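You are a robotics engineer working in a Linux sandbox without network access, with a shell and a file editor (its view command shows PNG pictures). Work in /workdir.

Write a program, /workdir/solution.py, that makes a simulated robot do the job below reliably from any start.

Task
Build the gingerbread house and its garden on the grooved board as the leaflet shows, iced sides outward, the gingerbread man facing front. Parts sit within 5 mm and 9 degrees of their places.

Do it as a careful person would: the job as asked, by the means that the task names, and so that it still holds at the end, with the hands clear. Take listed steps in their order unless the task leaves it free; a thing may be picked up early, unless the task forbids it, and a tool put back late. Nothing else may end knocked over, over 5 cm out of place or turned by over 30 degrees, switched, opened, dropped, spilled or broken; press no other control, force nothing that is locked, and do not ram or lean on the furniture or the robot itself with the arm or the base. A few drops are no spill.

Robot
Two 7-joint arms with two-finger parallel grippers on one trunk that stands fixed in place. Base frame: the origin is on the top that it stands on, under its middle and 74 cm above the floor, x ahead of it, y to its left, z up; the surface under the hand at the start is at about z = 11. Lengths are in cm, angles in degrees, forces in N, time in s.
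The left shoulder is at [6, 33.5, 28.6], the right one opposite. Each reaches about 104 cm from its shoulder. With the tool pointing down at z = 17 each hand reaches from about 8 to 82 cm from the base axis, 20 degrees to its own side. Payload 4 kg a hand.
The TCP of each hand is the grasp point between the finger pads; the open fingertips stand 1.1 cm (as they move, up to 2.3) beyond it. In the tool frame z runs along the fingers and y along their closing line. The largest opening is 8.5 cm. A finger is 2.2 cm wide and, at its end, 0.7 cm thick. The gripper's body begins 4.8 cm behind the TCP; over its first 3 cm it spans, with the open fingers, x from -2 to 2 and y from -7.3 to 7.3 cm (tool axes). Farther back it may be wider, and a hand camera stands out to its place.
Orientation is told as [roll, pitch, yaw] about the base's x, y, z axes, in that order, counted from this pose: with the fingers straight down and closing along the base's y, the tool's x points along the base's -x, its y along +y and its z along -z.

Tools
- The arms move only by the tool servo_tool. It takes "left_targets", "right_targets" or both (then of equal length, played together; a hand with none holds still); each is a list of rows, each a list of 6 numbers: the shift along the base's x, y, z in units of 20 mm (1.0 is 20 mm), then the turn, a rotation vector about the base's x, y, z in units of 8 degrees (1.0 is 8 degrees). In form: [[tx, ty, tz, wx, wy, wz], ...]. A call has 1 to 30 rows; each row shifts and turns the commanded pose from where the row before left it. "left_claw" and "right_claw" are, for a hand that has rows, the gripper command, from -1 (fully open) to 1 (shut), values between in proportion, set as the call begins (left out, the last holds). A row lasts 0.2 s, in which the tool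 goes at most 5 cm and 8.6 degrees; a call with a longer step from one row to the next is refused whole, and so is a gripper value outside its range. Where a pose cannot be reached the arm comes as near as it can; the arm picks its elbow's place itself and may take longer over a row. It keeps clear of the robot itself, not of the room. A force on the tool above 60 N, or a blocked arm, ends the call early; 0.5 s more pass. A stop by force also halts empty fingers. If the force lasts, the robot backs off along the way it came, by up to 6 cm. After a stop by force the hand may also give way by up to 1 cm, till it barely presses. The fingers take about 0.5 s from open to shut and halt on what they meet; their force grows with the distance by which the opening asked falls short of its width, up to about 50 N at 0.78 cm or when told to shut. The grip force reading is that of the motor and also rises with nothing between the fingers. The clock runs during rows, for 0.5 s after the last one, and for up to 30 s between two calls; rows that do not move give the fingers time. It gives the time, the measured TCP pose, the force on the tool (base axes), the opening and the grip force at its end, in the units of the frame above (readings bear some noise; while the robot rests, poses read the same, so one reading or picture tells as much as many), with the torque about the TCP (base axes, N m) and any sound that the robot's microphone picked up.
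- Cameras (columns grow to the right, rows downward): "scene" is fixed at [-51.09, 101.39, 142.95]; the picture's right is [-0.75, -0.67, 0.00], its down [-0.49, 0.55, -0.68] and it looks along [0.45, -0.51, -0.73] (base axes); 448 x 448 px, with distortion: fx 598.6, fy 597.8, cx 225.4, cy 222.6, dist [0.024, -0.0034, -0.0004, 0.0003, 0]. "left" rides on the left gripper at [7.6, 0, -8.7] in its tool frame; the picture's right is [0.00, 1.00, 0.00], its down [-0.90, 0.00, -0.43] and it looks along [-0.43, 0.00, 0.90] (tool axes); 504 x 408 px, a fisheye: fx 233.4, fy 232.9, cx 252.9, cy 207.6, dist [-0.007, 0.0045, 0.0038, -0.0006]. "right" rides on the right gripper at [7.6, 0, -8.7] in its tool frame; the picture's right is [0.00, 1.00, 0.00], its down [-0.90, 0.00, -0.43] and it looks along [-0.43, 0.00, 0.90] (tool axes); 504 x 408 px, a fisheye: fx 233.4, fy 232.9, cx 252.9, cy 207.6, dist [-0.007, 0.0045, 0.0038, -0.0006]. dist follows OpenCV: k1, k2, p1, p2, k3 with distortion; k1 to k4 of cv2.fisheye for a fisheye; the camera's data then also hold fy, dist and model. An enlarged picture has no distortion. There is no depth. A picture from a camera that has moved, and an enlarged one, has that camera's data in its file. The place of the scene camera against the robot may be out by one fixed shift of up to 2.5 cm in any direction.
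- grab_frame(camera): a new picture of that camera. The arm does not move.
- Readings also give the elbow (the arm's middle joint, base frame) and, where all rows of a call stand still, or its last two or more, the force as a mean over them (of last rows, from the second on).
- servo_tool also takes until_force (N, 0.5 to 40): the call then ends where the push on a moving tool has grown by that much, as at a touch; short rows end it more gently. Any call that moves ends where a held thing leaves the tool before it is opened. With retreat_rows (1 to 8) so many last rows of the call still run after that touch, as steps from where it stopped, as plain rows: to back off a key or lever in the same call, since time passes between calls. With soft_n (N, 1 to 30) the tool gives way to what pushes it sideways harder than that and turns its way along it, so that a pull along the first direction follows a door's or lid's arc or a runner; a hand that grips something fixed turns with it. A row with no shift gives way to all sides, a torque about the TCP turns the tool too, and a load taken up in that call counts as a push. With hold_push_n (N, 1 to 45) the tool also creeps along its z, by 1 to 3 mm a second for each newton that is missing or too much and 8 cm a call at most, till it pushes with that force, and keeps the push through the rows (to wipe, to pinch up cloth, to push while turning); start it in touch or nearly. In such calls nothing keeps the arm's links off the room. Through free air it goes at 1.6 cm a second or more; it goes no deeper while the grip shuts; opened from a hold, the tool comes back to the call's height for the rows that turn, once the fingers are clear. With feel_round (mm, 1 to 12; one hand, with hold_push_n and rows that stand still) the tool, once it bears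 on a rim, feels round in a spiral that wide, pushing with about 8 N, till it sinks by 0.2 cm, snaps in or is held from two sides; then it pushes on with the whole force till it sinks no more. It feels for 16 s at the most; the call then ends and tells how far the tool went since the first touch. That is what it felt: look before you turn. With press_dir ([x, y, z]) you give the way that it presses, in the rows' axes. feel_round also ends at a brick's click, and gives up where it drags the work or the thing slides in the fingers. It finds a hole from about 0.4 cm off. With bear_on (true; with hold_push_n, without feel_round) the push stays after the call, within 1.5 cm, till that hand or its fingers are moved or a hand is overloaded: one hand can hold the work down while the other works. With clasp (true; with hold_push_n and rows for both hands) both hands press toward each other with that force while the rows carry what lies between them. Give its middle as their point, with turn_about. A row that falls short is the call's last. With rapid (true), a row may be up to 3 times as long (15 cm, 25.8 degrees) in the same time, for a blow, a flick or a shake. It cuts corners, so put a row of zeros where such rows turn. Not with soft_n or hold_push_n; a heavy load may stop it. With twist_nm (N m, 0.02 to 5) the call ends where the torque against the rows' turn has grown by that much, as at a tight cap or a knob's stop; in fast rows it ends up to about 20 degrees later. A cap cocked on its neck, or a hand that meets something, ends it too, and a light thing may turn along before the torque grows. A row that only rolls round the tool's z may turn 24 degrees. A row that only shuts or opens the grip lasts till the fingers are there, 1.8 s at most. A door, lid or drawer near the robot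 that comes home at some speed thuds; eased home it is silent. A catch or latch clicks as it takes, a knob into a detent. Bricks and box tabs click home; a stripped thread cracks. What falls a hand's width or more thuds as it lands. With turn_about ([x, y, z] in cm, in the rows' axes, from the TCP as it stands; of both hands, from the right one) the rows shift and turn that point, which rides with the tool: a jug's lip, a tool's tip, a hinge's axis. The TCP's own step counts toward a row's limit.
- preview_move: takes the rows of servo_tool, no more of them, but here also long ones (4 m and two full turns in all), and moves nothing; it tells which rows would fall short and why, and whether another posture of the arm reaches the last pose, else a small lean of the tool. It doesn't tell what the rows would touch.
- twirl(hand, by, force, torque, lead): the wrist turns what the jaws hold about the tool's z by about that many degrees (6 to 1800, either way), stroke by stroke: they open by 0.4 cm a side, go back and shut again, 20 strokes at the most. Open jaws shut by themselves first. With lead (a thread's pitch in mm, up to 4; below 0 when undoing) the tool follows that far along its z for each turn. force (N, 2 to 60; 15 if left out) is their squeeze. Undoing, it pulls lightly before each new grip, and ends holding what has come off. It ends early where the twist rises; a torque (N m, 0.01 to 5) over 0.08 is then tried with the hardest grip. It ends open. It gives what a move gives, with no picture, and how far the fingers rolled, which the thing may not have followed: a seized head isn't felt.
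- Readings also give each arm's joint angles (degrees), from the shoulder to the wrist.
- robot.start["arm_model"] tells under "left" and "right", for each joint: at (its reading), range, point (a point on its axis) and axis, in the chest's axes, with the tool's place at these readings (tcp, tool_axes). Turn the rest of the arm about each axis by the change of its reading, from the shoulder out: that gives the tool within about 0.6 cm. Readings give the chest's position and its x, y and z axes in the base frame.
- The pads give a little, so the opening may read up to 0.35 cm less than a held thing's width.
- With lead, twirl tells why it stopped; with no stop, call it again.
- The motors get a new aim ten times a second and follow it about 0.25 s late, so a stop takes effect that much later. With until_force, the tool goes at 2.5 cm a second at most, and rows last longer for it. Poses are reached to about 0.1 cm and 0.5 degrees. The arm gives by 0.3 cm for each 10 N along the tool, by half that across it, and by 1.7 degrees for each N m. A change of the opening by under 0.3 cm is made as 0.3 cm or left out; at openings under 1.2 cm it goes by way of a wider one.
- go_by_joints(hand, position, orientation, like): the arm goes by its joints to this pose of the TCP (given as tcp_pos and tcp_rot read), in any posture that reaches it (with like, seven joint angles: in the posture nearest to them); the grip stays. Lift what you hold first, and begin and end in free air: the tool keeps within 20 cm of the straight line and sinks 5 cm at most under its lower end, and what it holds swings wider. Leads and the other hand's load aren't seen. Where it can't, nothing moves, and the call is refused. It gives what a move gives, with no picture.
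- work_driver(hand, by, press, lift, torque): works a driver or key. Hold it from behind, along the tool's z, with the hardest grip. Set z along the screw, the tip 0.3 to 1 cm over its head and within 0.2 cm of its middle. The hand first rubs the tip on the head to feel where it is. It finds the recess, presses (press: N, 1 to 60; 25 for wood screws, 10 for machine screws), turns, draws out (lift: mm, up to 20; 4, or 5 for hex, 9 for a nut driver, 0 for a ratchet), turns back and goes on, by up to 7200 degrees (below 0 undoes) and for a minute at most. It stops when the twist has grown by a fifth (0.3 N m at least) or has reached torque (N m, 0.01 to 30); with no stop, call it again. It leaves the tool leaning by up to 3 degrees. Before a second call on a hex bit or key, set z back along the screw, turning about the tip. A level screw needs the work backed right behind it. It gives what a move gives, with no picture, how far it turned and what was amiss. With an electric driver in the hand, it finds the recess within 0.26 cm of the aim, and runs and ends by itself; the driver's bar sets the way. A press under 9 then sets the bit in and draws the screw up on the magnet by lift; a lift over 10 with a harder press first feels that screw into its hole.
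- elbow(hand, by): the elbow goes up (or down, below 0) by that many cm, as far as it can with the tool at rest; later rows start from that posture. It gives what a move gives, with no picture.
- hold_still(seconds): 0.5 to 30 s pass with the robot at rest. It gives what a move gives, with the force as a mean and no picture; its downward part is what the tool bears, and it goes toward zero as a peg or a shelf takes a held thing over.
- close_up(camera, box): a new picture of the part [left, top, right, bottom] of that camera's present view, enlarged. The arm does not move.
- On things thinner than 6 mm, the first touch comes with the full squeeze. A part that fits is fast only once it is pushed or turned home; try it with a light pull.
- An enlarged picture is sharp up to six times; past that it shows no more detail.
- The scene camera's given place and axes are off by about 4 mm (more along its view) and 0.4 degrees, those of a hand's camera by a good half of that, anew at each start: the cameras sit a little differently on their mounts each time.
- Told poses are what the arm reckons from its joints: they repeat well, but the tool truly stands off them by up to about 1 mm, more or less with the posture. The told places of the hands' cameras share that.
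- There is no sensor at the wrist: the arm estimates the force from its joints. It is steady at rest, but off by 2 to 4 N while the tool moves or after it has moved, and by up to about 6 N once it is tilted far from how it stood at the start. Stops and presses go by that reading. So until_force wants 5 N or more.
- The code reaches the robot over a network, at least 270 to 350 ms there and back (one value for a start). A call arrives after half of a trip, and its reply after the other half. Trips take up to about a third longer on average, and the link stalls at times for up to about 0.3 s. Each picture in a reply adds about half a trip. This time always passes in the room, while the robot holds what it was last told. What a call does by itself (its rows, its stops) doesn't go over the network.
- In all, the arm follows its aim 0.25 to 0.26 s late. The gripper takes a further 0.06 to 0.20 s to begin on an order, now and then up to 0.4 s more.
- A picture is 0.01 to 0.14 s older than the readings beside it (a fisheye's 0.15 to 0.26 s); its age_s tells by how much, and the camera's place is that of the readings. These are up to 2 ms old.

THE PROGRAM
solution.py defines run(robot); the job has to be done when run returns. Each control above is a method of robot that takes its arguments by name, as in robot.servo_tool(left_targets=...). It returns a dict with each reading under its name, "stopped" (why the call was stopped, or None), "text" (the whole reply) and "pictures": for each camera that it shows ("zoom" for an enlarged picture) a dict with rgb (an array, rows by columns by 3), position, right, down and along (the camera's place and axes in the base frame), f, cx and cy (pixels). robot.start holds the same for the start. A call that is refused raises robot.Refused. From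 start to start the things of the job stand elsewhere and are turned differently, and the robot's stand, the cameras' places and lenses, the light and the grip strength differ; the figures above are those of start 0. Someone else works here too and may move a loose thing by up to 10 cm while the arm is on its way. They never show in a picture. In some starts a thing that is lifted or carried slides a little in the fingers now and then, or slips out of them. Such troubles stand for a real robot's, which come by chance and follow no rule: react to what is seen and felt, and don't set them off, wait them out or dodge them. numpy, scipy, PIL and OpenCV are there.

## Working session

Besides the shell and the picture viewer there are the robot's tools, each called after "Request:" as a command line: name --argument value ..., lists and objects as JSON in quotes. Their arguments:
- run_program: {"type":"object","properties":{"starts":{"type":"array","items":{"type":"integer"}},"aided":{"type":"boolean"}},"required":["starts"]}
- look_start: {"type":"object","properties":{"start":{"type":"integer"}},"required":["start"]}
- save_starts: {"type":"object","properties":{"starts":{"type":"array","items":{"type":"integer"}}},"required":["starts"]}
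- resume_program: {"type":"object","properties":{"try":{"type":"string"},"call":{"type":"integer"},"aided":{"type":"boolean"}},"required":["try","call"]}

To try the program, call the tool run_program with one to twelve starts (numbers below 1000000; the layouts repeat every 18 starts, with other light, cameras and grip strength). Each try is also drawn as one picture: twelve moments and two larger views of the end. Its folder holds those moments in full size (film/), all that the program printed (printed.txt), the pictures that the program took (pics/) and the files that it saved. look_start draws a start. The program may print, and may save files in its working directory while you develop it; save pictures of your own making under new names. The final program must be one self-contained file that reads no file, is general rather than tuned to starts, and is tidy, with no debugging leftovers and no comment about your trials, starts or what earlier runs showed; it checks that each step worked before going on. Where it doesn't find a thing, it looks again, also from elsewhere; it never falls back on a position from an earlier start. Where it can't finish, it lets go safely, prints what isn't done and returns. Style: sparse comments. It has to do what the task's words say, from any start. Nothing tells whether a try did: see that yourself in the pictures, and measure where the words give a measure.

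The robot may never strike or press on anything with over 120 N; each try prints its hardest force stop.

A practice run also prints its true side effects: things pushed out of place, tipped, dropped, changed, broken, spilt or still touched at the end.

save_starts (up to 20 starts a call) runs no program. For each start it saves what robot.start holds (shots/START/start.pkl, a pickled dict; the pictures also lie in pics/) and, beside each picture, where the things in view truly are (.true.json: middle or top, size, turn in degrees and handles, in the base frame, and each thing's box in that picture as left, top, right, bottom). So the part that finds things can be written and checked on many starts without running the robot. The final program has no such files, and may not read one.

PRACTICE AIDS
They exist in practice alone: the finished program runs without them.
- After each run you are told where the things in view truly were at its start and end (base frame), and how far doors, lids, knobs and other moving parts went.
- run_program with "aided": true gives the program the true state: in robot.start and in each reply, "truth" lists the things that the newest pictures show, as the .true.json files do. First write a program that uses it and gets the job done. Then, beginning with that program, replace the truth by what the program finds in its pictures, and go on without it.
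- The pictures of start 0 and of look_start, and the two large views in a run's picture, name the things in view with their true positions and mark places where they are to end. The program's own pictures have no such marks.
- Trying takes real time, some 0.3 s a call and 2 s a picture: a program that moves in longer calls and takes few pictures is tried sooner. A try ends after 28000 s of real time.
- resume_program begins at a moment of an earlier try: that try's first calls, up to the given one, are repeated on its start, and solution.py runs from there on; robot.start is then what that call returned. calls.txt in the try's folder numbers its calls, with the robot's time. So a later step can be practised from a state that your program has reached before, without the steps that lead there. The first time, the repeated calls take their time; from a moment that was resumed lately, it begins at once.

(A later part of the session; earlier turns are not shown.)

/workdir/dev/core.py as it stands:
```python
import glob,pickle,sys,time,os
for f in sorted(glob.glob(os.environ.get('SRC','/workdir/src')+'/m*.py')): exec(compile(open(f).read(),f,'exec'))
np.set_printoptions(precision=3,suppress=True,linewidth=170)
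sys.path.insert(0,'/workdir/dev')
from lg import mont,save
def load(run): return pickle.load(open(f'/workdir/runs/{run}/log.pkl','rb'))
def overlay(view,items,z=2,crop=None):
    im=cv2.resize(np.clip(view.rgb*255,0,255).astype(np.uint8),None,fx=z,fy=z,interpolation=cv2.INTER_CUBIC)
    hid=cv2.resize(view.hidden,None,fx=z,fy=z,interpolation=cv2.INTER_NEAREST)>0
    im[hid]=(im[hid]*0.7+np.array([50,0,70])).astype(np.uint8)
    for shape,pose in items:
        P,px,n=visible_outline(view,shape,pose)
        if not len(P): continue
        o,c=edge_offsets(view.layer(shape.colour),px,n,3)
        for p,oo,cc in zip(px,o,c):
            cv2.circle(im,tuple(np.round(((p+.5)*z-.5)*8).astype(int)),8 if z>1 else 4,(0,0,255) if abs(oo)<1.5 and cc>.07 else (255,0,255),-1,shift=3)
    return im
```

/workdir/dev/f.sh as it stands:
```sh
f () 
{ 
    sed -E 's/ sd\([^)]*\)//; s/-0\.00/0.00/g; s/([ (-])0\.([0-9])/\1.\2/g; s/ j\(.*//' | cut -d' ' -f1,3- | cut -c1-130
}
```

Request:
run_program --starts '[60,61,68,58,67,64,55,71,66,54,56,70]' --aided true

```text
start 60: the program ran to its end; ended at 918 s after 517 calls; force stops 0; side effects: none; picture: runs/025_start60/film.png
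truly, at the start (base frame, cm): grooved board middle [25.0, -0.6, 0.9], turned -90.0 degrees; doorway gable middle [33.5, 28.5, 6.7], turned -90.0 degrees; plain gable middle [33.5, -26.5, 6.7], turned -90.0 degrees; biscuit door middle [28.5, 21.7, 3.1], turned -90.0 degrees; gingerbread man middle [28.5, -20.3, 3.9], turned -90.0 degrees; window wall middle [28.5, 31.7, 4.1], turned -90.0 degrees; lower tree half middle [23.5, 23.9, 4.3], turned -90.0 degrees; upper tree half middle [23.5, 33.1, 4.4], turned -90.0 degrees; biscuit fence middle [18.5, 32.5, 2.5], turned -90.0 degrees; candy post middle [37.3, 24.1, 3.2], turned 34.0 degrees; window wall middle [28.5, -29.7, 4.1], turned -90.0 degrees; lower tree half middle [23.5, -21.9, 4.3], turned -90.0 degrees; upper tree half middle [23.5, -31.1, 4.4], turned -90.0 degrees; biscuit fence middle [18.5, -30.5, 2.5], turned -90.0 degrees; candy post middle [55.6, -36.1, 3.2], turned 45.0 degrees; roof panel middle [11.2, 47.3, 1.3], turned -120.0 degrees
truly, at the end (base frame, cm): grooved board middle [25.0, -0.6, 0.9], turned -90.0 degrees; doorway gable middle [23.8, -0.6, 6.9], turned -90.0 degrees; plain gable middle [35.2, -0.6, 6.9], turned 90.0 degrees; biscuit door middle [21.6, 1.6, 3.3], turned -180.0 degrees; gingerbread man middle [19.0, -4.8, 4.1], turned -89.0 degrees; window wall middle [29.6, 4.6, 4.3], turned -180.0 degrees; lower tree half middle [20.2, 10.0, 4.5], turned -90.0 degrees; upper tree half middle [20.2, -11.1, 5.8], turned 0.0 degrees; biscuit fence middle [14.2, -9.1, 2.7], turned 90.0 degrees; candy post middle [14.2, 2.1, 3.8], turned -26.0 degrees; window wall middle [29.6, -5.7, 4.3], turned 0.0 degrees; lower tree half middle [20.3, -11.1, 4.5], turned -90.0 degrees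; upper tree half middle [20.2, 10.0, 5.8], turned 180.0 degrees; biscuit fence middle [14.2, 8.0, 2.7], turned 90.0 degrees; candy post middle [14.2, -3.3, 3.8], turned 135.0 degrees; roof panel middle [29.6, 3.7, 11.2], turned 90.0 degrees
The house and its garden are built.
placed 17

start 61: the program ran to its end; ended at 1061 s after 598 calls; force stops 0; side effects: none; picture: runs/025_start61/film.png
truly, at the start (base frame, cm): grooved board middle [21.3, -6.1, 0.9], turned -89.0 degrees; doorway gable middle [28.5, 23.5, 6.7], turned -90.0 degrees; plain gable middle [28.5, -31.5, 6.7], turned -90.0 degrees; biscuit door middle [23.5, 16.7, 3.1], turned -90.0 degrees; gingerbread man middle [23.5, -25.3, 3.9], turned -90.0 degrees; window wall middle [23.5, 26.7, 4.1], turned -90.0 degrees; lower tree half middle [18.5, 18.9, 4.3], turned -90.0 degrees; upper tree half middle [18.5, 28.1, 4.4], turned -90.0 degrees; biscuit fence middle [13.5, 27.5, 2.5], turned -90.0 degrees; window wall middle [23.5, -34.7, 4.1], turned -90.0 degrees; lower tree half middle [18.5, -26.9, 4.3], turned -90.0 degrees; upper tree half middle [18.5, -36.1, 4.4], turned -90.0 degrees; biscuit fence middle [13.5, -35.5, 2.5], turned -90.0 degrees; candy post middle [34.3, -25.0, 3.2], turned 109.0 degrees; roof panel middle [32.8, 43.2, 1.3], turned 102.0 degrees; roof panel middle [42.4, -47.8, 1.3], turned -85.0 degrees
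truly, at the end (base frame, cm): grooved board middle [21.3, -6.1, 0.9], turned -89.0 degrees; doorway gable middle [20.1, -6.2, 6.9], turned -89.0 degrees; plain gable middle [31.5, -5.9, 6.9], turned 91.0 degrees; biscuit door middle [17.8, -4.0, 3.3], turned -179.0 degrees; gingerbread man middle [15.4, -10.4, 4.1], turned -89.0 degrees; window wall middle [26.0, -11.1, 4.3], turned 1.0 degrees; lower tree half middle [16.2, 4.4, 4.5], turned -89.0 degrees; upper tree half middle [16.7, -16.8, 5.8], turned 2.0 degrees; biscuit fence middle [10.7, -14.9, 2.7], turned 91.0 degrees; candy post middle [10.4, -3.7, 3.8], turned 170.0 degrees; lower tree half middle [16.7, -16.8, 4.5], turned -89.0 degrees; upper tree half middle [16.2, 4.4, 5.8], turned -179.0 degrees; biscuit fence middle [10.3, 2.1, 2.7], turned -89.0 degrees; candy post middle [10.6, -9.0, 3.8], turned 171.0 degrees; roof panel middle [25.9, -10.3, 11.2], turned -89.0 degrees; roof panel middle [25.7, -1.7, 11.2], turned 91.0 degrees
The house and its garden are built.
placed 17

start 68: the program ran to its end; ended at 882 s after 518 calls; force stops 0; side effects: none; picture: runs/025_start68/film.png
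truly, at the start (base frame, cm): grooved board middle [21.2, -4.8, 0.9], turned -88.0 degrees; doorway gable middle [28.5, 23.5, 6.7], turned -90.0 degrees; plain gable middle [28.5, -31.5, 6.7], turned -90.0 degrees; biscuit door middle [23.5, 16.7, 3.1], turned -90.0 degrees; gingerbread man middle [23.5, -25.3, 3.9], turned -90.0 degrees; window wall middle [23.5, 26.7, 4.1], turned -90.0 degrees; lower tree half middle [18.5, 18.9, 4.3], turned -90.0 degrees; upper tree half middle [18.5, 28.1, 4.4], turned -90.0 degrees; biscuit fence middle [13.5, 27.5, 2.5], turned -90.0 degrees; candy post middle [20.9, 12.7, 3.2], turned 96.0 degrees; window wall middle [23.5, -34.7, 4.1], turned -90.0 degrees; lower tree half middle [18.5, -26.9, 4.3], turned -90.0 degrees; upper tree half middle [18.5, -36.1, 4.4], turned -90.0 degrees; biscuit fence middle [13.5, -35.5, 2.5], turned -90.0 degrees; candy post middle [28.9, -42.1, 3.2], turned 132.0 degrees; roof panel middle [21.1, 45.4, 1.3], turned -112.0 degrees
truly, at the end (base frame, cm): grooved board middle [21.2, -4.8, 0.9], turned -88.0 degrees; doorway gable middle [20.0, -4.9, 6.9], turned -88.0 degrees; plain gable middle [31.4, -4.4, 6.9], turned 92.0 degrees; biscuit door middle [17.7, -2.7, 3.3], turned -178.0 degrees; gingerbread man middle [15.3, -9.2, 4.1], turned -88.0 degrees; window wall middle [26.0, -9.8, 4.3], turned 2.0 degrees; lower tree half middle [16.0, 5.6, 4.5], turned -88.0 degrees; upper tree half middle [16.8, -15.6, 5.8], turned 2.0 degrees; biscuit fence middle [10.1, 3.3, 2.7], turned 92.0 degrees; candy post middle [10.3, -2.5, 3.8], turned 157.0 degrees; lower tree half middle [16.8, -15.6, 4.5], turned -88.0 degrees; upper tree half middle [16.1, 5.6, 5.8], turned -178.0 degrees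; biscuit fence middle [10.7, -13.7, 2.7], turned -88.0 degrees; candy post middle [10.5, -7.9, 3.8], turned -106.0 degrees; roof panel middle [25.5, -0.3, 11.2], turned -88.0 degrees; roof panel middle [25.8, -8.9, 11.2], turned -88.0 degrees
The house and its garden are built.
placed 17

start 58: the program ran to its end; ended at 836 s after 498 calls; force stops 0; side effects: none; picture: runs/025_start58/film.png
truly, at the start (base frame, cm): grooved board middle [33.6, 13.5, 0.9], turned -90.0 degrees; doorway gable middle [43.5, 38.5, 6.7], turned -90.0 degrees; plain gable middle [43.5, -16.5, 6.7], turned -90.0 degrees; biscuit door middle [38.5, 31.7, 3.1], turned -90.0 degrees; gingerbread man middle [38.5, -10.3, 3.9], turned -90.0 degrees; window wall middle [38.5, 41.7, 4.1], turned -90.0 degrees; lower tree half middle [33.5, 33.9, 4.3], turned -90.0 degrees; upper tree half middle [33.5, 43.1, 4.4], turned -90.0 degrees; biscuit fence middle [28.5, 42.5, 2.5], turned -90.0 degrees; candy post middle [15.6, 46.3, 3.2], turned -4.0 degrees; window wall middle [38.5, -19.7, 4.1], turned -90.0 degrees; lower tree half middle [33.5, -11.9, 4.3], turned -90.0 degrees; upper tree half middle [33.5, -21.1, 4.4], turned -90.0 degrees; biscuit fence middle [28.5, -20.5, 2.5], turned -90.0 degrees; candy post middle [31.3, -6.1, 3.2], turned -27.0 degrees; roof panel middle [36.0, 61.5, 1.3], turned -15.0 degrees
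truly, at the end (base frame, cm): grooved board middle [33.6, 13.5, 0.9], turned -90.0 degrees; doorway gable middle [32.5, 13.4, 6.9], turned -89.0 degrees; plain gable middle [43.8, 13.5, 6.9], turned 90.0 degrees; biscuit door middle [30.2, 15.7, 3.3], turned -180.0 degrees; gingerbread man middle [27.7, 9.2, 4.1], turned -90.0 degrees; window wall middle [38.2, 18.6, 4.3], turned -180.0 degrees; lower tree half middle [28.7, 24.0, 4.5], turned -89.0 degrees; upper tree half middle [28.8, 24.0, 5.8], turned -180.0 degrees; biscuit fence middle [22.8, 21.9, 2.7], turned 90.0 degrees; candy post middle [22.8, 16.1, 3.8], turned 177.0 degrees; window wall middle [38.2, 8.3, 4.3], turned 0.0 degrees; lower tree half middle [28.9, 2.8, 4.5], turned -90.0 degrees; upper tree half middle [28.8, 2.9, 5.8], turned -180.0 degrees; biscuit fence middle [22.9, 4.9, 2.7], turned -90.0 degrees; candy post middle [22.8, 10.7, 3.8], turned -26.0 degrees; roof panel middle [38.1, 17.8, 11.2], turned -90.0 degrees
The house and its garden are built.
placed 17

start 67: the program ran to its end; ended at 795 s after 471 calls; force stops 0; side effects: none; picture: runs/025_start67/film.png
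truly, at the start (base frame, cm): grooved board middle [28.7, -3.5, 0.9], turned -91.0 degrees; doorway gable middle [38.5, 23.5, 6.7], turned -90.0 degrees; plain gable middle [38.5, -31.5, 6.7], turned -90.0 degrees; biscuit door middle [33.5, 16.7, 3.1], turned -90.0 degrees; gingerbread man middle [33.5, -25.3, 3.9], turned -90.0 degrees; window wall middle [33.5, 26.7, 4.1], turned -90.0 degrees; lower tree half middle [28.5, 18.9, 4.3], turned -90.0 degrees; upper tree half middle [28.5, 28.1, 4.4], turned -90.0 degrees; biscuit fence middle [23.5, 27.5, 2.5], turned -90.0 degrees; candy post middle [44.6, 9.1, 3.2], turned -26.0 degrees; window wall middle [33.5, -34.7, 4.1], turned -90.0 degrees; lower tree half middle [28.5, -26.9, 4.3], turned -90.0 degrees; upper tree half middle [28.5, -36.1, 4.4], turned -90.0 degrees; biscuit fence middle [23.5, -35.5, 2.5], turned -90.0 degrees; candy post middle [20.6, -53.4, 3.2], turned -99.0 degrees; roof panel middle [20.8, 43.7, 1.3], turned 158.0 degrees
truly, at the end (base frame, cm): grooved board middle [28.7, -3.5, 0.9], turned -91.0 degrees; doorway gable middle [27.5, -3.5, 6.9], turned -91.0 degrees; plain gable middle [38.9, -3.7, 6.9], turned 89.0 degrees; biscuit door middle [25.3, -1.2, 3.3], turned 179.0 degrees; gingerbread man middle [22.6, -7.6, 4.1], turned -91.0 degrees; window wall middle [33.4, 1.6, 4.3], turned 179.0 degrees; lower tree half middle [24.1, 7.2, 4.5], turned -91.0 degrees; upper tree half middle [24.1, 7.2, 5.8], turned -1.0 degrees; biscuit fence middle [18.1, 5.3, 2.7], turned -91.0 degrees; candy post middle [18.0, -0.5, 3.8], turned -56.0 degrees; lower tree half middle [23.7, -14.0, 4.5], turned -91.0 degrees; upper tree half middle [23.7, -14.0, 5.8], turned -1.0 degrees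; biscuit fence middle [17.7, -11.8, 2.7], turned -91.0 degrees; candy post middle [17.9, -5.9, 3.8], turned -10.0 degrees; roof panel middle [33.0, -7.9, 11.2], turned -91.0 degrees; roof panel middle [33.3, 0.7, 11.2], turned -91.0 degrees
The house and its garden are built.
placed 17

start 64: the program ran to its end; ended at 798 s after 481 calls; force stops 0; side effects: none; picture: runs/025_start64/film.png
truly, at the start (base frame, cm): grooved board middle [32.7, 0.8, 0.9], turned -95.0 degrees; doorway gable middle [38.5, 28.5, 6.7], turned -90.0 degrees; plain gable middle [38.5, -26.5, 6.7], turned -90.0 degrees; biscuit door middle [33.5, 21.7, 3.1], turned -90.0 degrees; gingerbread man middle [33.5, -20.3, 3.9], turned -90.0 degrees; window wall middle [33.5, 31.7, 4.1], turned -90.0 degrees; lower tree half middle [28.5, 23.9, 4.3], turned -90.0 degrees; upper tree half middle [28.5, 33.1, 4.4], turned -90.0 degrees; biscuit fence middle [23.5, 32.5, 2.5], turned -90.0 degrees; candy post middle [42.3, 21.9, 3.2], turned -157.0 degrees; window wall middle [33.5, -29.7, 4.1], turned -90.0 degrees; lower tree half middle [28.5, -21.9, 4.3], turned -90.0 degrees; upper tree half middle [28.5, -31.1, 4.4], turned -90.0 degrees; biscuit fence middle [23.5, -30.5, 2.5], turned -90.0 degrees; candy post middle [11.8, -13.0, 3.2], turned -120.0 degrees; roof panel middle [33.4, 47.0, 1.3], turned -111.0 degrees
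truly, at the end (base frame, cm): grooved board middle [32.7, 0.8, 0.9], turned -95.0 degrees; doorway gable middle [31.5, 0.9, 6.9], turned -95.0 degrees; plain gable middle [42.8, -0.1, 6.9], turned 85.0 degrees; biscuit door middle [29.4, 3.3, 3.3], turned 175.0 degrees; gingerbread man middle [26.3, -2.8, 4.1], turned -95.0 degrees; window wall middle [37.7, 5.5, 4.3], turned 175.0 degrees; lower tree half middle [28.7, 11.8, 4.5], turned -95.0 degrees; upper tree half middle [27.0, -9.3, 5.8], turned 175.0 degrees; biscuit fence middle [22.6, 10.2, 2.7], turned -95.0 degrees; candy post middle [22.2, 4.4, 3.8], turned 169.0 degrees; lower tree half middle [27.0, -9.4, 4.5], turned -95.0 degrees; upper tree half middle [28.7, 11.8, 5.8], turned 175.0 degrees; biscuit fence middle [21.2, -6.8, 2.7], turned -95.0 degrees; candy post middle [21.7, -1.0, 3.8], turned -154.0 degrees; roof panel middle [37.5, 4.7, 11.2], turned -95.0 degrees; roof panel middle [36.7, -3.9, 11.2], turned 85.0 degrees
The house and its garden are built.
placed 17

start 55: the program ran to its end; ended at 786 s after 461 calls; force stops 0; side effects: none; picture: runs/025_start55/film.png
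truly, at the start (base frame, cm): grooved board middle [33.5, 22.0, 0.9], turned -92.0 degrees; doorway gable middle [43.5, 48.5, 6.7], turned -90.0 degrees; plain gable middle [43.5, -6.5, 6.7], turned -90.0 degrees; biscuit door middle [38.5, 41.7, 3.1], turned -90.0 degrees; gingerbread man middle [38.5, -0.3, 3.9], turned -90.0 degrees; window wall middle [38.5, 51.7, 4.1], turned -90.0 degrees; lower tree half middle [33.5, 43.9, 4.3], turned -90.0 degrees; upper tree half middle [33.5, 53.1, 4.4], turned -90.0 degrees; biscuit fence middle [28.5, 52.5, 2.5], turned -90.0 degrees; candy post middle [38.5, 60.3, 3.2], turned 134.0 degrees; window wall middle [38.5, -9.7, 4.1], turned -90.0 degrees; lower tree half middle [33.5, -1.9, 4.3], turned -90.0 degrees; upper tree half middle [33.5, -11.1, 4.4], turned -90.0 degrees; biscuit fence middle [28.5, -10.5, 2.5], turned -90.0 degrees; candy post middle [54.4, -4.5, 3.2], turned 85.0 degrees; roof panel middle [14.7, 65.8, 1.3], turned -90.0 degrees
truly, at the end (base frame, cm): grooved board middle [33.5, 22.0, 0.9], turned -92.0 degrees; doorway gable middle [32.3, 22.1, 6.9], turned -91.0 degrees; plain gable middle [43.6, 21.8, 6.9], turned 89.0 degrees; biscuit door middle [30.1, 24.4, 3.3], turned 179.0 degrees; gingerbread man middle [27.4, 18.0, 4.1], turned -91.0 degrees; window wall middle [38.1, 27.1, 4.3], turned 179.0 degrees; lower tree half middle [28.9, 32.8, 4.5], turned -92.0 degrees; upper tree half middle [28.9, 32.8, 5.8], turned 179.0 degrees; biscuit fence middle [22.9, 30.9, 2.7], turned -91.0 degrees; candy post middle [22.8, 25.0, 3.8], turned 43.0 degrees; window wall middle [37.9, 16.7, 4.3], turned -2.0 degrees; lower tree half middle [28.4, 11.6, 4.5], turned -91.0 degrees; upper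 tree half middle [28.4, 11.6, 5.8], turned 178.0 degrees; biscuit fence middle [22.5, 13.8, 2.7], turned -92.0 degrees; candy post middle [22.6, 19.6, 3.8], turned 52.0 degrees; roof panel middle [38.1, 26.2, 11.2], turned -91.0 degrees
The house and its garden are built.
placed 17

start 71: the program ran to its end; ended at 1310 s after 779 calls; force stops 0; side effects: none; picture: runs/025_start71/film.png
truly, at the start (base frame, cm): grooved board middle [32.3, 5.1, 0.9], turned -96.0 degrees; doorway gable middle [38.5, 33.5, 6.7], turned -90.0 degrees; plain gable middle [38.5, -21.5, 6.7], turned -90.0 degrees; biscuit door middle [33.5, 26.7, 3.1], turned -90.0 degrees; gingerbread man middle [33.5, -15.3, 3.9], turned -90.0 degrees; window wall middle [33.5, 36.7, 4.1], turned -90.0 degrees; lower tree half middle [28.5, 28.9, 4.3], turned -90.0 degrees; upper tree half middle [28.5, 38.1, 4.4], turned -90.0 degrees; biscuit fence middle [23.5, 37.5, 2.5], turned -90.0 degrees; candy post middle [51.3, 35.7, 3.2], turned 56.0 degrees; window wall middle [33.5, -24.7, 4.1], turned -90.0 degrees; lower tree half middle [28.5, -16.9, 4.3], turned -90.0 degrees; upper tree half middle [28.5, -26.1, 4.4], turned -90.0 degrees; biscuit fence middle [23.5, -25.5, 2.5], turned -90.0 degrees; candy post middle [15.7, -10.6, 3.2], turned -159.0 degrees; roof panel middle [43.6, 54.2, 1.3], turned 46.0 degrees
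truly, at the end (base frame, cm): grooved board middle [32.3, 5.1, 0.9], turned -96.0 degrees; doorway gable middle [31.1, 5.2, 6.9], turned -96.0 degrees; plain gable middle [42.4, 4.1, 6.9], turned 84.0 degrees; biscuit door middle [29.1, 7.7, 3.3], turned 174.0 degrees; gingerbread man middle [25.9, 1.6, 4.1], turned -96.0 degrees; window wall middle [37.4, 9.8, 4.3], turned 175.0 degrees; lower tree half middle [28.5, 16.1, 4.5], turned -95.0 degrees; upper tree half middle [28.5, 16.1, 5.8], turned 175.0 degrees; biscuit fence middle [22.4, 14.6, 2.7], turned 84.0 degrees; candy post middle [21.8, 8.9, 3.8], turned -9.0 degrees; window wall middle [36.4, -0.4, 4.3], turned -6.0 degrees; lower tree half middle [26.5, -5.0, 4.5], turned -96.0 degrees; upper tree half middle [26.5, -5.0, 5.8], turned 174.0 degrees; biscuit fence middle [20.7, -2.3, 2.7], turned -96.0 degrees; candy post middle [14.9, -12.8, 0.7], turned 165.0 degrees; roof panel middle [37.2, 9.0, 11.2], turned -96.0 degrees
The post has to wait: it is nowhere to be seen.
Not in place: post
placed 16

start 66: the program ran to its end; ended at 760 s after 453 calls; force stops 0; side effects: none; picture: runs/025_start66/film.png
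truly, at the start (base frame, cm): grooved board middle [32.5, 2.3, 0.9], turned -85.0 degrees; doorway gable middle [43.5, 28.5, 6.7], turned -90.0 degrees; plain gable middle [43.5, -26.5, 6.7], turned -90.0 degrees; biscuit door middle [38.5, 21.7, 3.1], turned -90.0 degrees; gingerbread man middle [38.5, -20.3, 3.9], turned -90.0 degrees; window wall middle [38.5, 31.7, 4.1], turned -90.0 degrees; lower tree half middle [33.5, 23.9, 4.3], turned -90.0 degrees; upper tree half middle [33.5, 33.1, 4.4], turned -90.0 degrees; biscuit fence middle [28.5, 32.5, 2.5], turned -90.0 degrees; candy post middle [44.5, 42.3, 3.2], turned -58.0 degrees; window wall middle [38.5, -29.7, 4.1], turned -90.0 degrees; lower tree half middle [33.5, -21.9, 4.3], turned -90.0 degrees; upper tree half middle [33.5, -31.1, 4.4], turned -90.0 degrees; biscuit fence middle [28.5, -30.5, 2.5], turned -90.0 degrees; candy post middle [40.6, -40.4, 3.2], turned 158.0 degrees; roof panel middle [26.4, 51.4, 1.3], turned 23.0 degrees
truly, at the end (base frame, cm): grooved board middle [32.5, 2.3, 0.9], turned -85.0 degrees; doorway gable middle [31.3, 2.2, 6.9], turned -85.0 degrees; plain gable middle [42.9, 3.2, 6.9], turned 95.0 degrees; biscuit door middle [28.9, 4.2, 3.3], turned -175.0 degrees; gingerbread man middle [26.8, -2.4, 4.1], turned -85.0 degrees; window wall middle [36.6, 7.8, 4.3], turned -175.0 degrees; lower tree half middle [26.8, 12.4, 4.5], turned -85.0 degrees; upper tree half middle [26.8, 12.4, 5.8], turned -175.0 degrees; biscuit fence middle [21.0, 9.9, 2.7], turned -85.0 degrees; candy post middle [21.5, 4.1, 3.8], turned -115.0 degrees; window wall middle [37.5, -2.4, 4.3], turned 5.0 degrees; lower tree half middle [28.6, -8.7, 4.5], turned -85.0 degrees; upper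 tree half middle [28.6, -8.7, 5.8], turned -175.0 degrees; biscuit fence middle [22.4, -7.1, 2.7], turned -85.0 degrees; candy post middle [21.9, -1.3, 3.8], turned -138.0 degrees; roof panel middle [36.5, 6.9, 11.2], turned -85.0 degrees
The house and its garden are built.
placed 17

start 54: the program ran to its end; ended at 867 s after 490 calls; force stops 0; side effects: none; picture: runs/025_start54/film.png
truly, at the start (base frame, cm): grooved board middle [37.9, 1.7, 0.9], turned -91.0 degrees; doorway gable middle [43.5, 28.5, 6.7], turned -90.0 degrees; plain gable middle [43.5, -26.5, 6.7], turned -90.0 degrees; biscuit door middle [38.5, 21.7, 3.1], turned -90.0 degrees; gingerbread man middle [38.5, -20.3, 3.9], turned -90.0 degrees; window wall middle [38.5, 31.7, 4.1], turned -90.0 degrees; lower tree half middle [33.5, 23.9, 4.3], turned -90.0 degrees; upper tree half middle [33.5, 33.1, 4.4], turned -90.0 degrees; biscuit fence middle [28.5, 32.5, 2.5], turned -90.0 degrees; candy post middle [15.1, 23.5, 3.2], turned -112.0 degrees; window wall middle [38.5, -29.7, 4.1], turned -90.0 degrees; lower tree half middle [33.5, -21.9, 4.3], turned -90.0 degrees; upper tree half middle [33.5, -31.1, 4.4], turned -90.0 degrees; biscuit fence middle [28.5, -30.5, 2.5], turned -90.0 degrees; candy post middle [17.4, 8.3, 3.2], turned 29.0 degrees; roof panel middle [36.2, 48.7, 1.3], turned -36.0 degrees
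truly, at the end (base frame, cm): grooved board middle [37.9, 1.7, 0.9], turned -91.0 degrees; doorway gable middle [36.7, 1.7, 6.9], turned -91.0 degrees; plain gable middle [48.1, 1.5, 6.9], turned 89.0 degrees; biscuit door middle [34.6, 3.9, 3.3], turned 179.0 degrees; gingerbread man middle [31.8, -2.4, 4.1], turned -91.0 degrees; window wall middle [42.5, 6.7, 4.3], turned 179.0 degrees; lower tree half middle [33.3, 12.4, 4.5], turned -91.0 degrees; upper tree half middle [33.3, 12.4, 5.8], turned 179.0 degrees; biscuit fence middle [27.2, 10.4, 2.7], turned -91.0 degrees; candy post middle [27.0, -0.8, 3.8], turned -139.0 degrees; window wall middle [42.4, -3.5, 4.3], turned -1.0 degrees; lower tree half middle [32.9, -8.8, 4.5], turned -91.0 degrees; upper tree half middle [32.9, -8.8, 5.8], turned 179.0 degrees; biscuit fence middle [27.0, -6.6, 2.7], turned -91.0 degrees; candy post middle [27.2, 4.6, 3.8], turned 28.0 degrees; roof panel middle [42.5, 5.9, 11.2], turned -91.0 degrees
The house and its garden are built.
placed 17

start 56: the program ran to its end; ended at 738 s after 454 calls; force stops 0; side effects: none; picture: runs/025_start56/film.png
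truly, at the start (base frame, cm): grooved board middle [30.0, 8.5, 0.9], turned -88.0 degrees; doorway gable middle [38.5, 38.5, 6.7], turned -90.0 degrees; plain gable middle [38.5, -16.5, 6.7], turned -90.0 degrees; biscuit door middle [33.5, 31.7, 3.1], turned -90.0 degrees; gingerbread man middle [33.5, -10.3, 3.9], turned -90.0 degrees; window wall middle [33.5, 41.7, 4.1], turned -90.0 degrees; lower tree half middle [28.5, 33.9, 4.3], turned -90.0 degrees; upper tree half middle [28.5, 43.1, 4.4], turned -90.0 degrees; biscuit fence middle [23.5, 42.5, 2.5], turned -90.0 degrees; candy post middle [15.9, 28.7, 3.2], turned -32.0 degrees; window wall middle [33.5, -19.7, 4.1], turned -90.0 degrees; lower tree half middle [28.5, -11.9, 4.3], turned -90.0 degrees; upper tree half middle [28.5, -21.1, 4.4], turned -90.0 degrees; biscuit fence middle [23.5, -20.5, 2.5], turned -90.0 degrees; candy post middle [51.8, -10.9, 3.2], turned -47.0 degrees; roof panel middle [17.9, 59.1, 1.3], turned 146.0 degrees
truly, at the end (base frame, cm): grooved board middle [30.0, 8.5, 0.9], turned -88.0 degrees; doorway gable middle [28.9, 8.5, 6.9], turned -88.0 degrees; plain gable middle [40.2, 8.8, 6.9], turned 92.0 degrees; biscuit door middle [26.5, 10.7, 3.3], turned -178.0 degrees; gingerbread man middle [24.1, 4.1, 4.1], turned -88.0 degrees; window wall middle [34.5, 13.8, 4.3], turned -178.0 degrees; lower tree half middle [24.9, 19.0, 4.5], turned -88.0 degrees; upper tree half middle [25.0, 19.0, 5.8], turned -178.0 degrees; biscuit fence middle [19.0, 16.8, 2.7], turned 92.0 degrees; candy post middle [19.1, 10.9, 3.8], turned -121.0 degrees; window wall middle [34.7, 3.5, 4.3], turned 2.0 degrees; lower tree half middle [25.5, -2.2, 4.5], turned -88.0 degrees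; upper tree half middle [25.5, -2.2, 5.8], turned -178.0 degrees; biscuit fence middle [19.5, -0.3, 2.7], turned -88.0 degrees; candy post middle [19.3, 5.6, 3.8], turned -74.0 degrees; roof panel middle [34.4, 12.9, 11.2], turned 92.0 degrees
The house and its garden are built.
placed 17

start 70: the program ran to its end; ended at 770 s after 473 calls; force stops 0; side effects: none; picture: runs/025_start70/film.png
truly, at the start (base frame, cm): grooved board middle [37.9, -9.7, 0.9], turned -91.0 degrees; doorway gable middle [43.5, 18.5, 6.7], turned -90.0 degrees; plain gable middle [43.5, -36.5, 6.7], turned -90.0 degrees; biscuit door middle [38.5, 11.7, 3.1], turned -90.0 degrees; gingerbread man middle [38.5, -30.3, 3.9], turned -90.0 degrees; window wall middle [38.5, 21.7, 4.1], turned -90.0 degrees; lower tree half middle [33.5, 13.9, 4.3], turned -90.0 degrees; upper tree half middle [33.5, 23.1, 4.4], turned -90.0 degrees; biscuit fence middle [28.5, 22.5, 2.5], turned -90.0 degrees; candy post middle [55.6, 22.1, 3.2], turned 136.0 degrees; window wall middle [38.5, -39.7, 4.1], turned -90.0 degrees; lower tree half middle [33.5, -31.9, 4.3], turned -90.0 degrees; upper tree half middle [33.5, -41.1, 4.4], turned -90.0 degrees; biscuit fence middle [28.5, -40.5, 2.5], turned -90.0 degrees; candy post middle [21.7, -25.1, 3.2], turned 42.0 degrees; roof panel middle [21.9, 36.3, 1.3], turned -79.0 degrees
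truly, at the end (base frame, cm): grooved board middle [37.9, -9.7, 0.9], turned -91.0 degrees; doorway gable middle [36.7, -9.7, 6.9], turned -91.0 degrees; plain gable middle [48.1, -9.9, 6.9], turned 89.0 degrees; biscuit door middle [34.5, -7.4, 3.3], turned 179.0 degrees; gingerbread man middle [31.8, -13.8, 4.1], turned -91.0 degrees; window wall middle [42.6, -4.7, 4.3], turned 179.0 degrees; lower tree half middle [33.2, 1.0, 4.5], turned -91.0 degrees; upper tree half middle [33.2, 1.0, 5.8], turned -1.0 degrees; biscuit fence middle [27.3, -1.0, 2.7], turned -91.0 degrees; candy post middle [27.2, -6.9, 3.8], turned 75.0 degrees; lower tree half middle [32.9, -20.2, 4.5], turned -91.0 degrees; upper tree half middle [32.9, -20.3, 5.8], turned -1.0 degrees; biscuit fence middle [27.0, -18.1, 2.7], turned 89.0 degrees; candy post middle [27.1, -12.2, 3.8], turned 71.0 degrees; roof panel middle [42.4, -5.5, 11.2], turned -91.0 degrees; roof panel middle [42.3, -14.1, 11.2], turned -91.0 degrees
The house and its garden are built.
placed 17
```

```bash
cd /workdir; source dev/f.sh; python3 dev/s9.py 025 | cut -c1-200; for d in runs/025_*; do echo $d $(grep -c MISS $d/notes.txt) $(grep -E " (trouble|off) " $d/notes.txt | cut -d' ' -f1,4- | tr '\n' ';' | cut -c1-300); done; awk '/== post/{p=1} p' runs/025_start71/notes.txt | grep -v -E "register|steer" | f | head -70
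```

```text
('biscuit door', 0) 12 mean [-0.03 -0.04  0.05] sd [0.05 0.04 0.  ] max 0.14 
('biscuit fence', 0) 12 mean [-0.04  0.01 -0.  ] sd [0.06 0.04 0.  ] max 0.14 
('biscuit fence', 1) 12 mean [ 0.01  0.   -0.  ] sd [0.03 0.04 0.  ] max 0.08 
('candy post', 0) 12 mean [-0.01  0.01  0.05] sd [0.04 0.03 0.  ] max 0.1 
('candy post', 1) 12 mean [-0.02 -0.    0.05] sd [0.04 0.04 0.  ] max 0.11 
('chimney', 0) 2 mean [-0.02  0.1   0.05] sd [0.09 0.1  0.  ] max 0.23 
('doorway gable', 0) 12 mean [ 0.02 -0.04  0.02] sd [0.04 0.04 0.  ] max 0.1 
('gingerbread man', 0) 12 mean [-0.01 -0.02 -0.  ] sd [0.04 0.04 0.  ] max 0.12 
('lower tree half', 0) 12 mean [-0.   -0.03 -0.  ] sd [0.04 0.03 0.  ] max 0.1 
('lower tree half', 1) 12 mean [-0.01 -0.   -0.  ] sd [0.05 0.04 0.  ] max 0.14 
('plain gable', 0) 12 mean [0.01 0.06 0.02] sd [0.04 0.08 0.  ] max 0.3 025_66:[-0.    0.3   0.02]t3
('roof panel', 0) 12 mean [ 0.01 -0.01 -0.  ] sd [0.03 0.05 0.  ] max 0.13 
('roof panel', 1) 7 mean [ 0.01 -0.02 -0.  ] sd [0.03 0.12 0.  ] max 0.23 
('upper tree half', 0) 12 mean [-0.   -0.01 -0.05] sd [0.04 0.06 0.  ] max 0.12 
('upper tree half', 1) 12 mean [-0.01 -0.02 -0.05] sd [0.05 0.04 0.  ] max 0.12 
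('window wall', 0) 12 mean [ 0.01  0.08 -0.01] sd [0.05 0.05 0.  ] max 0.17 
('window wall', 1) 12 mean [-0.01  0.08 -0.01] sd [0.05 0.03 0.  ] max 0.14 
runs/025_start54 2 195 it is gone;410 it does not go in;
runs/025_start55 0
runs/025_start56 0
runs/025_start58 2 387 it does not go in;401 it does not go in;414 it does not go in;
runs/025_start60 3 382 it does not go in;397 it does not go in;409 it does not go in;
runs/025_start61 2 127 it does not go in;208 it has been moved;
runs/025_start64 1 193 it has been moved;369 it does not go in;
runs/025_start66 0
runs/025_start67 0
runs/025_start68 0 188 it has been moved;467 it does not go in;
runs/025_start70 1 394 it does not go in;
runs/025_start71 19 184 there is no clear way;187 there is no clear way;190 there is no clear way;193 there is no clear way;196 there is no clear way;409 it does not go in;508 it does not go in;534 it does not go in;559 it does not go in;585 it does not go in;616 it does not go in;622 it has been moved;648 it is not wh
461 plan == post left g(.0 -.0 6.6) z(.00 .00 -1.00) at (51 36) to (-2.7 -10.8)
463 again (-.01 .02 .00)(.0 .0 .0) T candy pos(-.12 .05 .05) y56 t0
465 near (-.06 -.01 .00)(.0 .0 -.0) T candy pos(-.14 .11 .05) y56 t0
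467 grip 1.68 3.5N F(.8 .6 1.7) 
472 inspect 51/55 (.15 .03 -.02)(.2 .1 -.0) T candy pos(-.03 -.13 .02) y56 t0 g1.68/3.6
475 hover 27/54 (-.04 -.02 .01)(.0 -.0 .0) T candy pos(.04 -.12 -.07) y56 t0 g1.68/3.6 L34
477 felt (.0, .0) -.1
478 felt (.0, .0) .1
479 felt (.0, .0) .6
481 probe 32/57 (-.11 .03 -.14)(.3 .6 -.0) T candy pos(.10 -.06 .12) y56 t0 g1.68/3.6 RISE -.14 dF .6
486 released post 40/66 (-.09 .02 -.11)(.3 .6 .1) T candy pos(.07 -.06 .16) y56 t0
486 plan == post right g(.2 .3 6.5) z(-.13 -.22 -.97) at (16 -11) to (2.7 -10.8)
488 again (-.16 -.19 .00)(.0 .0 -.0) T candy pos(-.16 .09 .05) y-159 t0
490 near (.02 .08 .00)(.0 .0 .1) T candy pos(-.07 .08 .05) y-159 t0
492 grip 1.68 3.8N F(1.1 -.3 .3) 
497 inspect 51/55 (-.02 .16 .04)(.5 .6 -.1) T candy pos(.06 -.10 .01) y-159 t15 g1.68/3.9
500 hover 35/53 (-.01 -.02 .01)(-.0 .0 -.0) T candy pos(.05 -.07 .07) y-159 t0 g1.68/3.8 L33
502 felt (.0, .0) -1.2
503 felt (.0, .0) -2.0
504 felt (.0, .0) -2.0
506 probe 23/44 (.12 .12 .86)(.7 -.9 -.1) T candy pos(.12 -.02 -.84) y-158 t0 g1.68/3.9 RISE .86 dF -2.0
508 trouble it does not go in
512 inspect 32/44 (-.10 .19 1.05)(1.0 1.2 .0) T candy pos(.01 .15 -.77) y-160 t15 g1.68/3.8
515 hover 23/46 (-.01 -.03 .04)(-.0 .0 -.0) T candy pos(.06 -.09 -.71) y-160 t1 g1.68/4.3 L22
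517 felt (.0, .0) 2.4 MISS
520 felt (.18, .0) -.5
521 felt (.18, .0) 3.6 MISS
524 felt (-.18, .0) 2.3
527 felt (.0, .3) 1.1
528 felt (.0, .3) 5.4 MISS
531 felt (.0, -.3) .5
532 felt (.0, -.3) 3.2 MISS
534 trouble it does not go in
538 inspect 35/46 (-.03 .43 1.05)(3.5 .4 -.1) T candy pos(.00 .13 -.70) y-161 t18 g1.68/4.5
542 hover 26/47 (.00 -.02 .04)(-.0 .1 -.0) T candy pos(.05 -.05 -.75) y-161 t2 g1.68/4.9 L25
544 felt (.18, .16) -.6
545 felt (.18, .16) 4.5 MISS
548 felt (-.18, -.16) -.7
549 felt (-.18, -.16) 3.4 MISS
552 felt (.18, -.16) 2.1
553 felt (.18, -.16) 4.7 MISS
556 felt (-.18, .16) .1
557 felt (-.18, .16) 4.4 MISS
559 trouble it does not go in
565 inspect 33/47 (.11 .35 1.06)(2.4 -.6 -.0) T candy pos(.05 .16 -.73) y-164 t17 g1.63/4.1
569 hover 21/48 (.00 -.01 .00)(.0 -.0 .0) T candy pos(.05 .07 -.83) y-164 t1 g1.63/3.9 L28
571 felt (.0, .0) -1.6
572 felt (.0, .0) 3.0 MISS
575 felt (.0, .0) 3.4 MISS
578 felt (.0, .16) 1.3
579 felt (.0, .16) 4.8 MISS
582 felt (.0, -.16) .9
583 felt (.0, -.16) 5.4 MISS
585 trouble it does not go in
590 inspect 33/45 (.05 .46 1.14)(3.7 -.2 -.0) T candy pos(-.01 .14 -.72) y-164 t19 g1.63/4.7
594 hover 22/44 (.01 -.02 .04)(-.0 .0 -.0) T candy pos(-.01 -.08 -.71) y-163 t1 g1.63/4.0 L23
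596 felt (.0, .0) -1.4
597 felt (.0, .0) 2.6 MISS
600 felt (.18, .0) 1.6
601 felt (.18, .0) 5.5 MISS
604 felt (-.18, .0) -2.0
605 felt (-.18, .0) 3.2 MISS
608 felt (.0, .3) .0
609 felt (.0, .3) 4.0 MISS
612 felt (.0, -.3) -1.0
613 felt (.0, -.3) 1.7
614 felt (.0, -.3) 3.5 MISS
616 trouble it does not go in
620 plan == post right g(.2 .3 6.5) z(-.13 -.22 -.97) at (16 -11) to (2.7 -10.8)
622 again (-.45 -1.74 .00)(.0 .0 -.0) T candy pos(.41 -.22 -2.45) y165 t85
```

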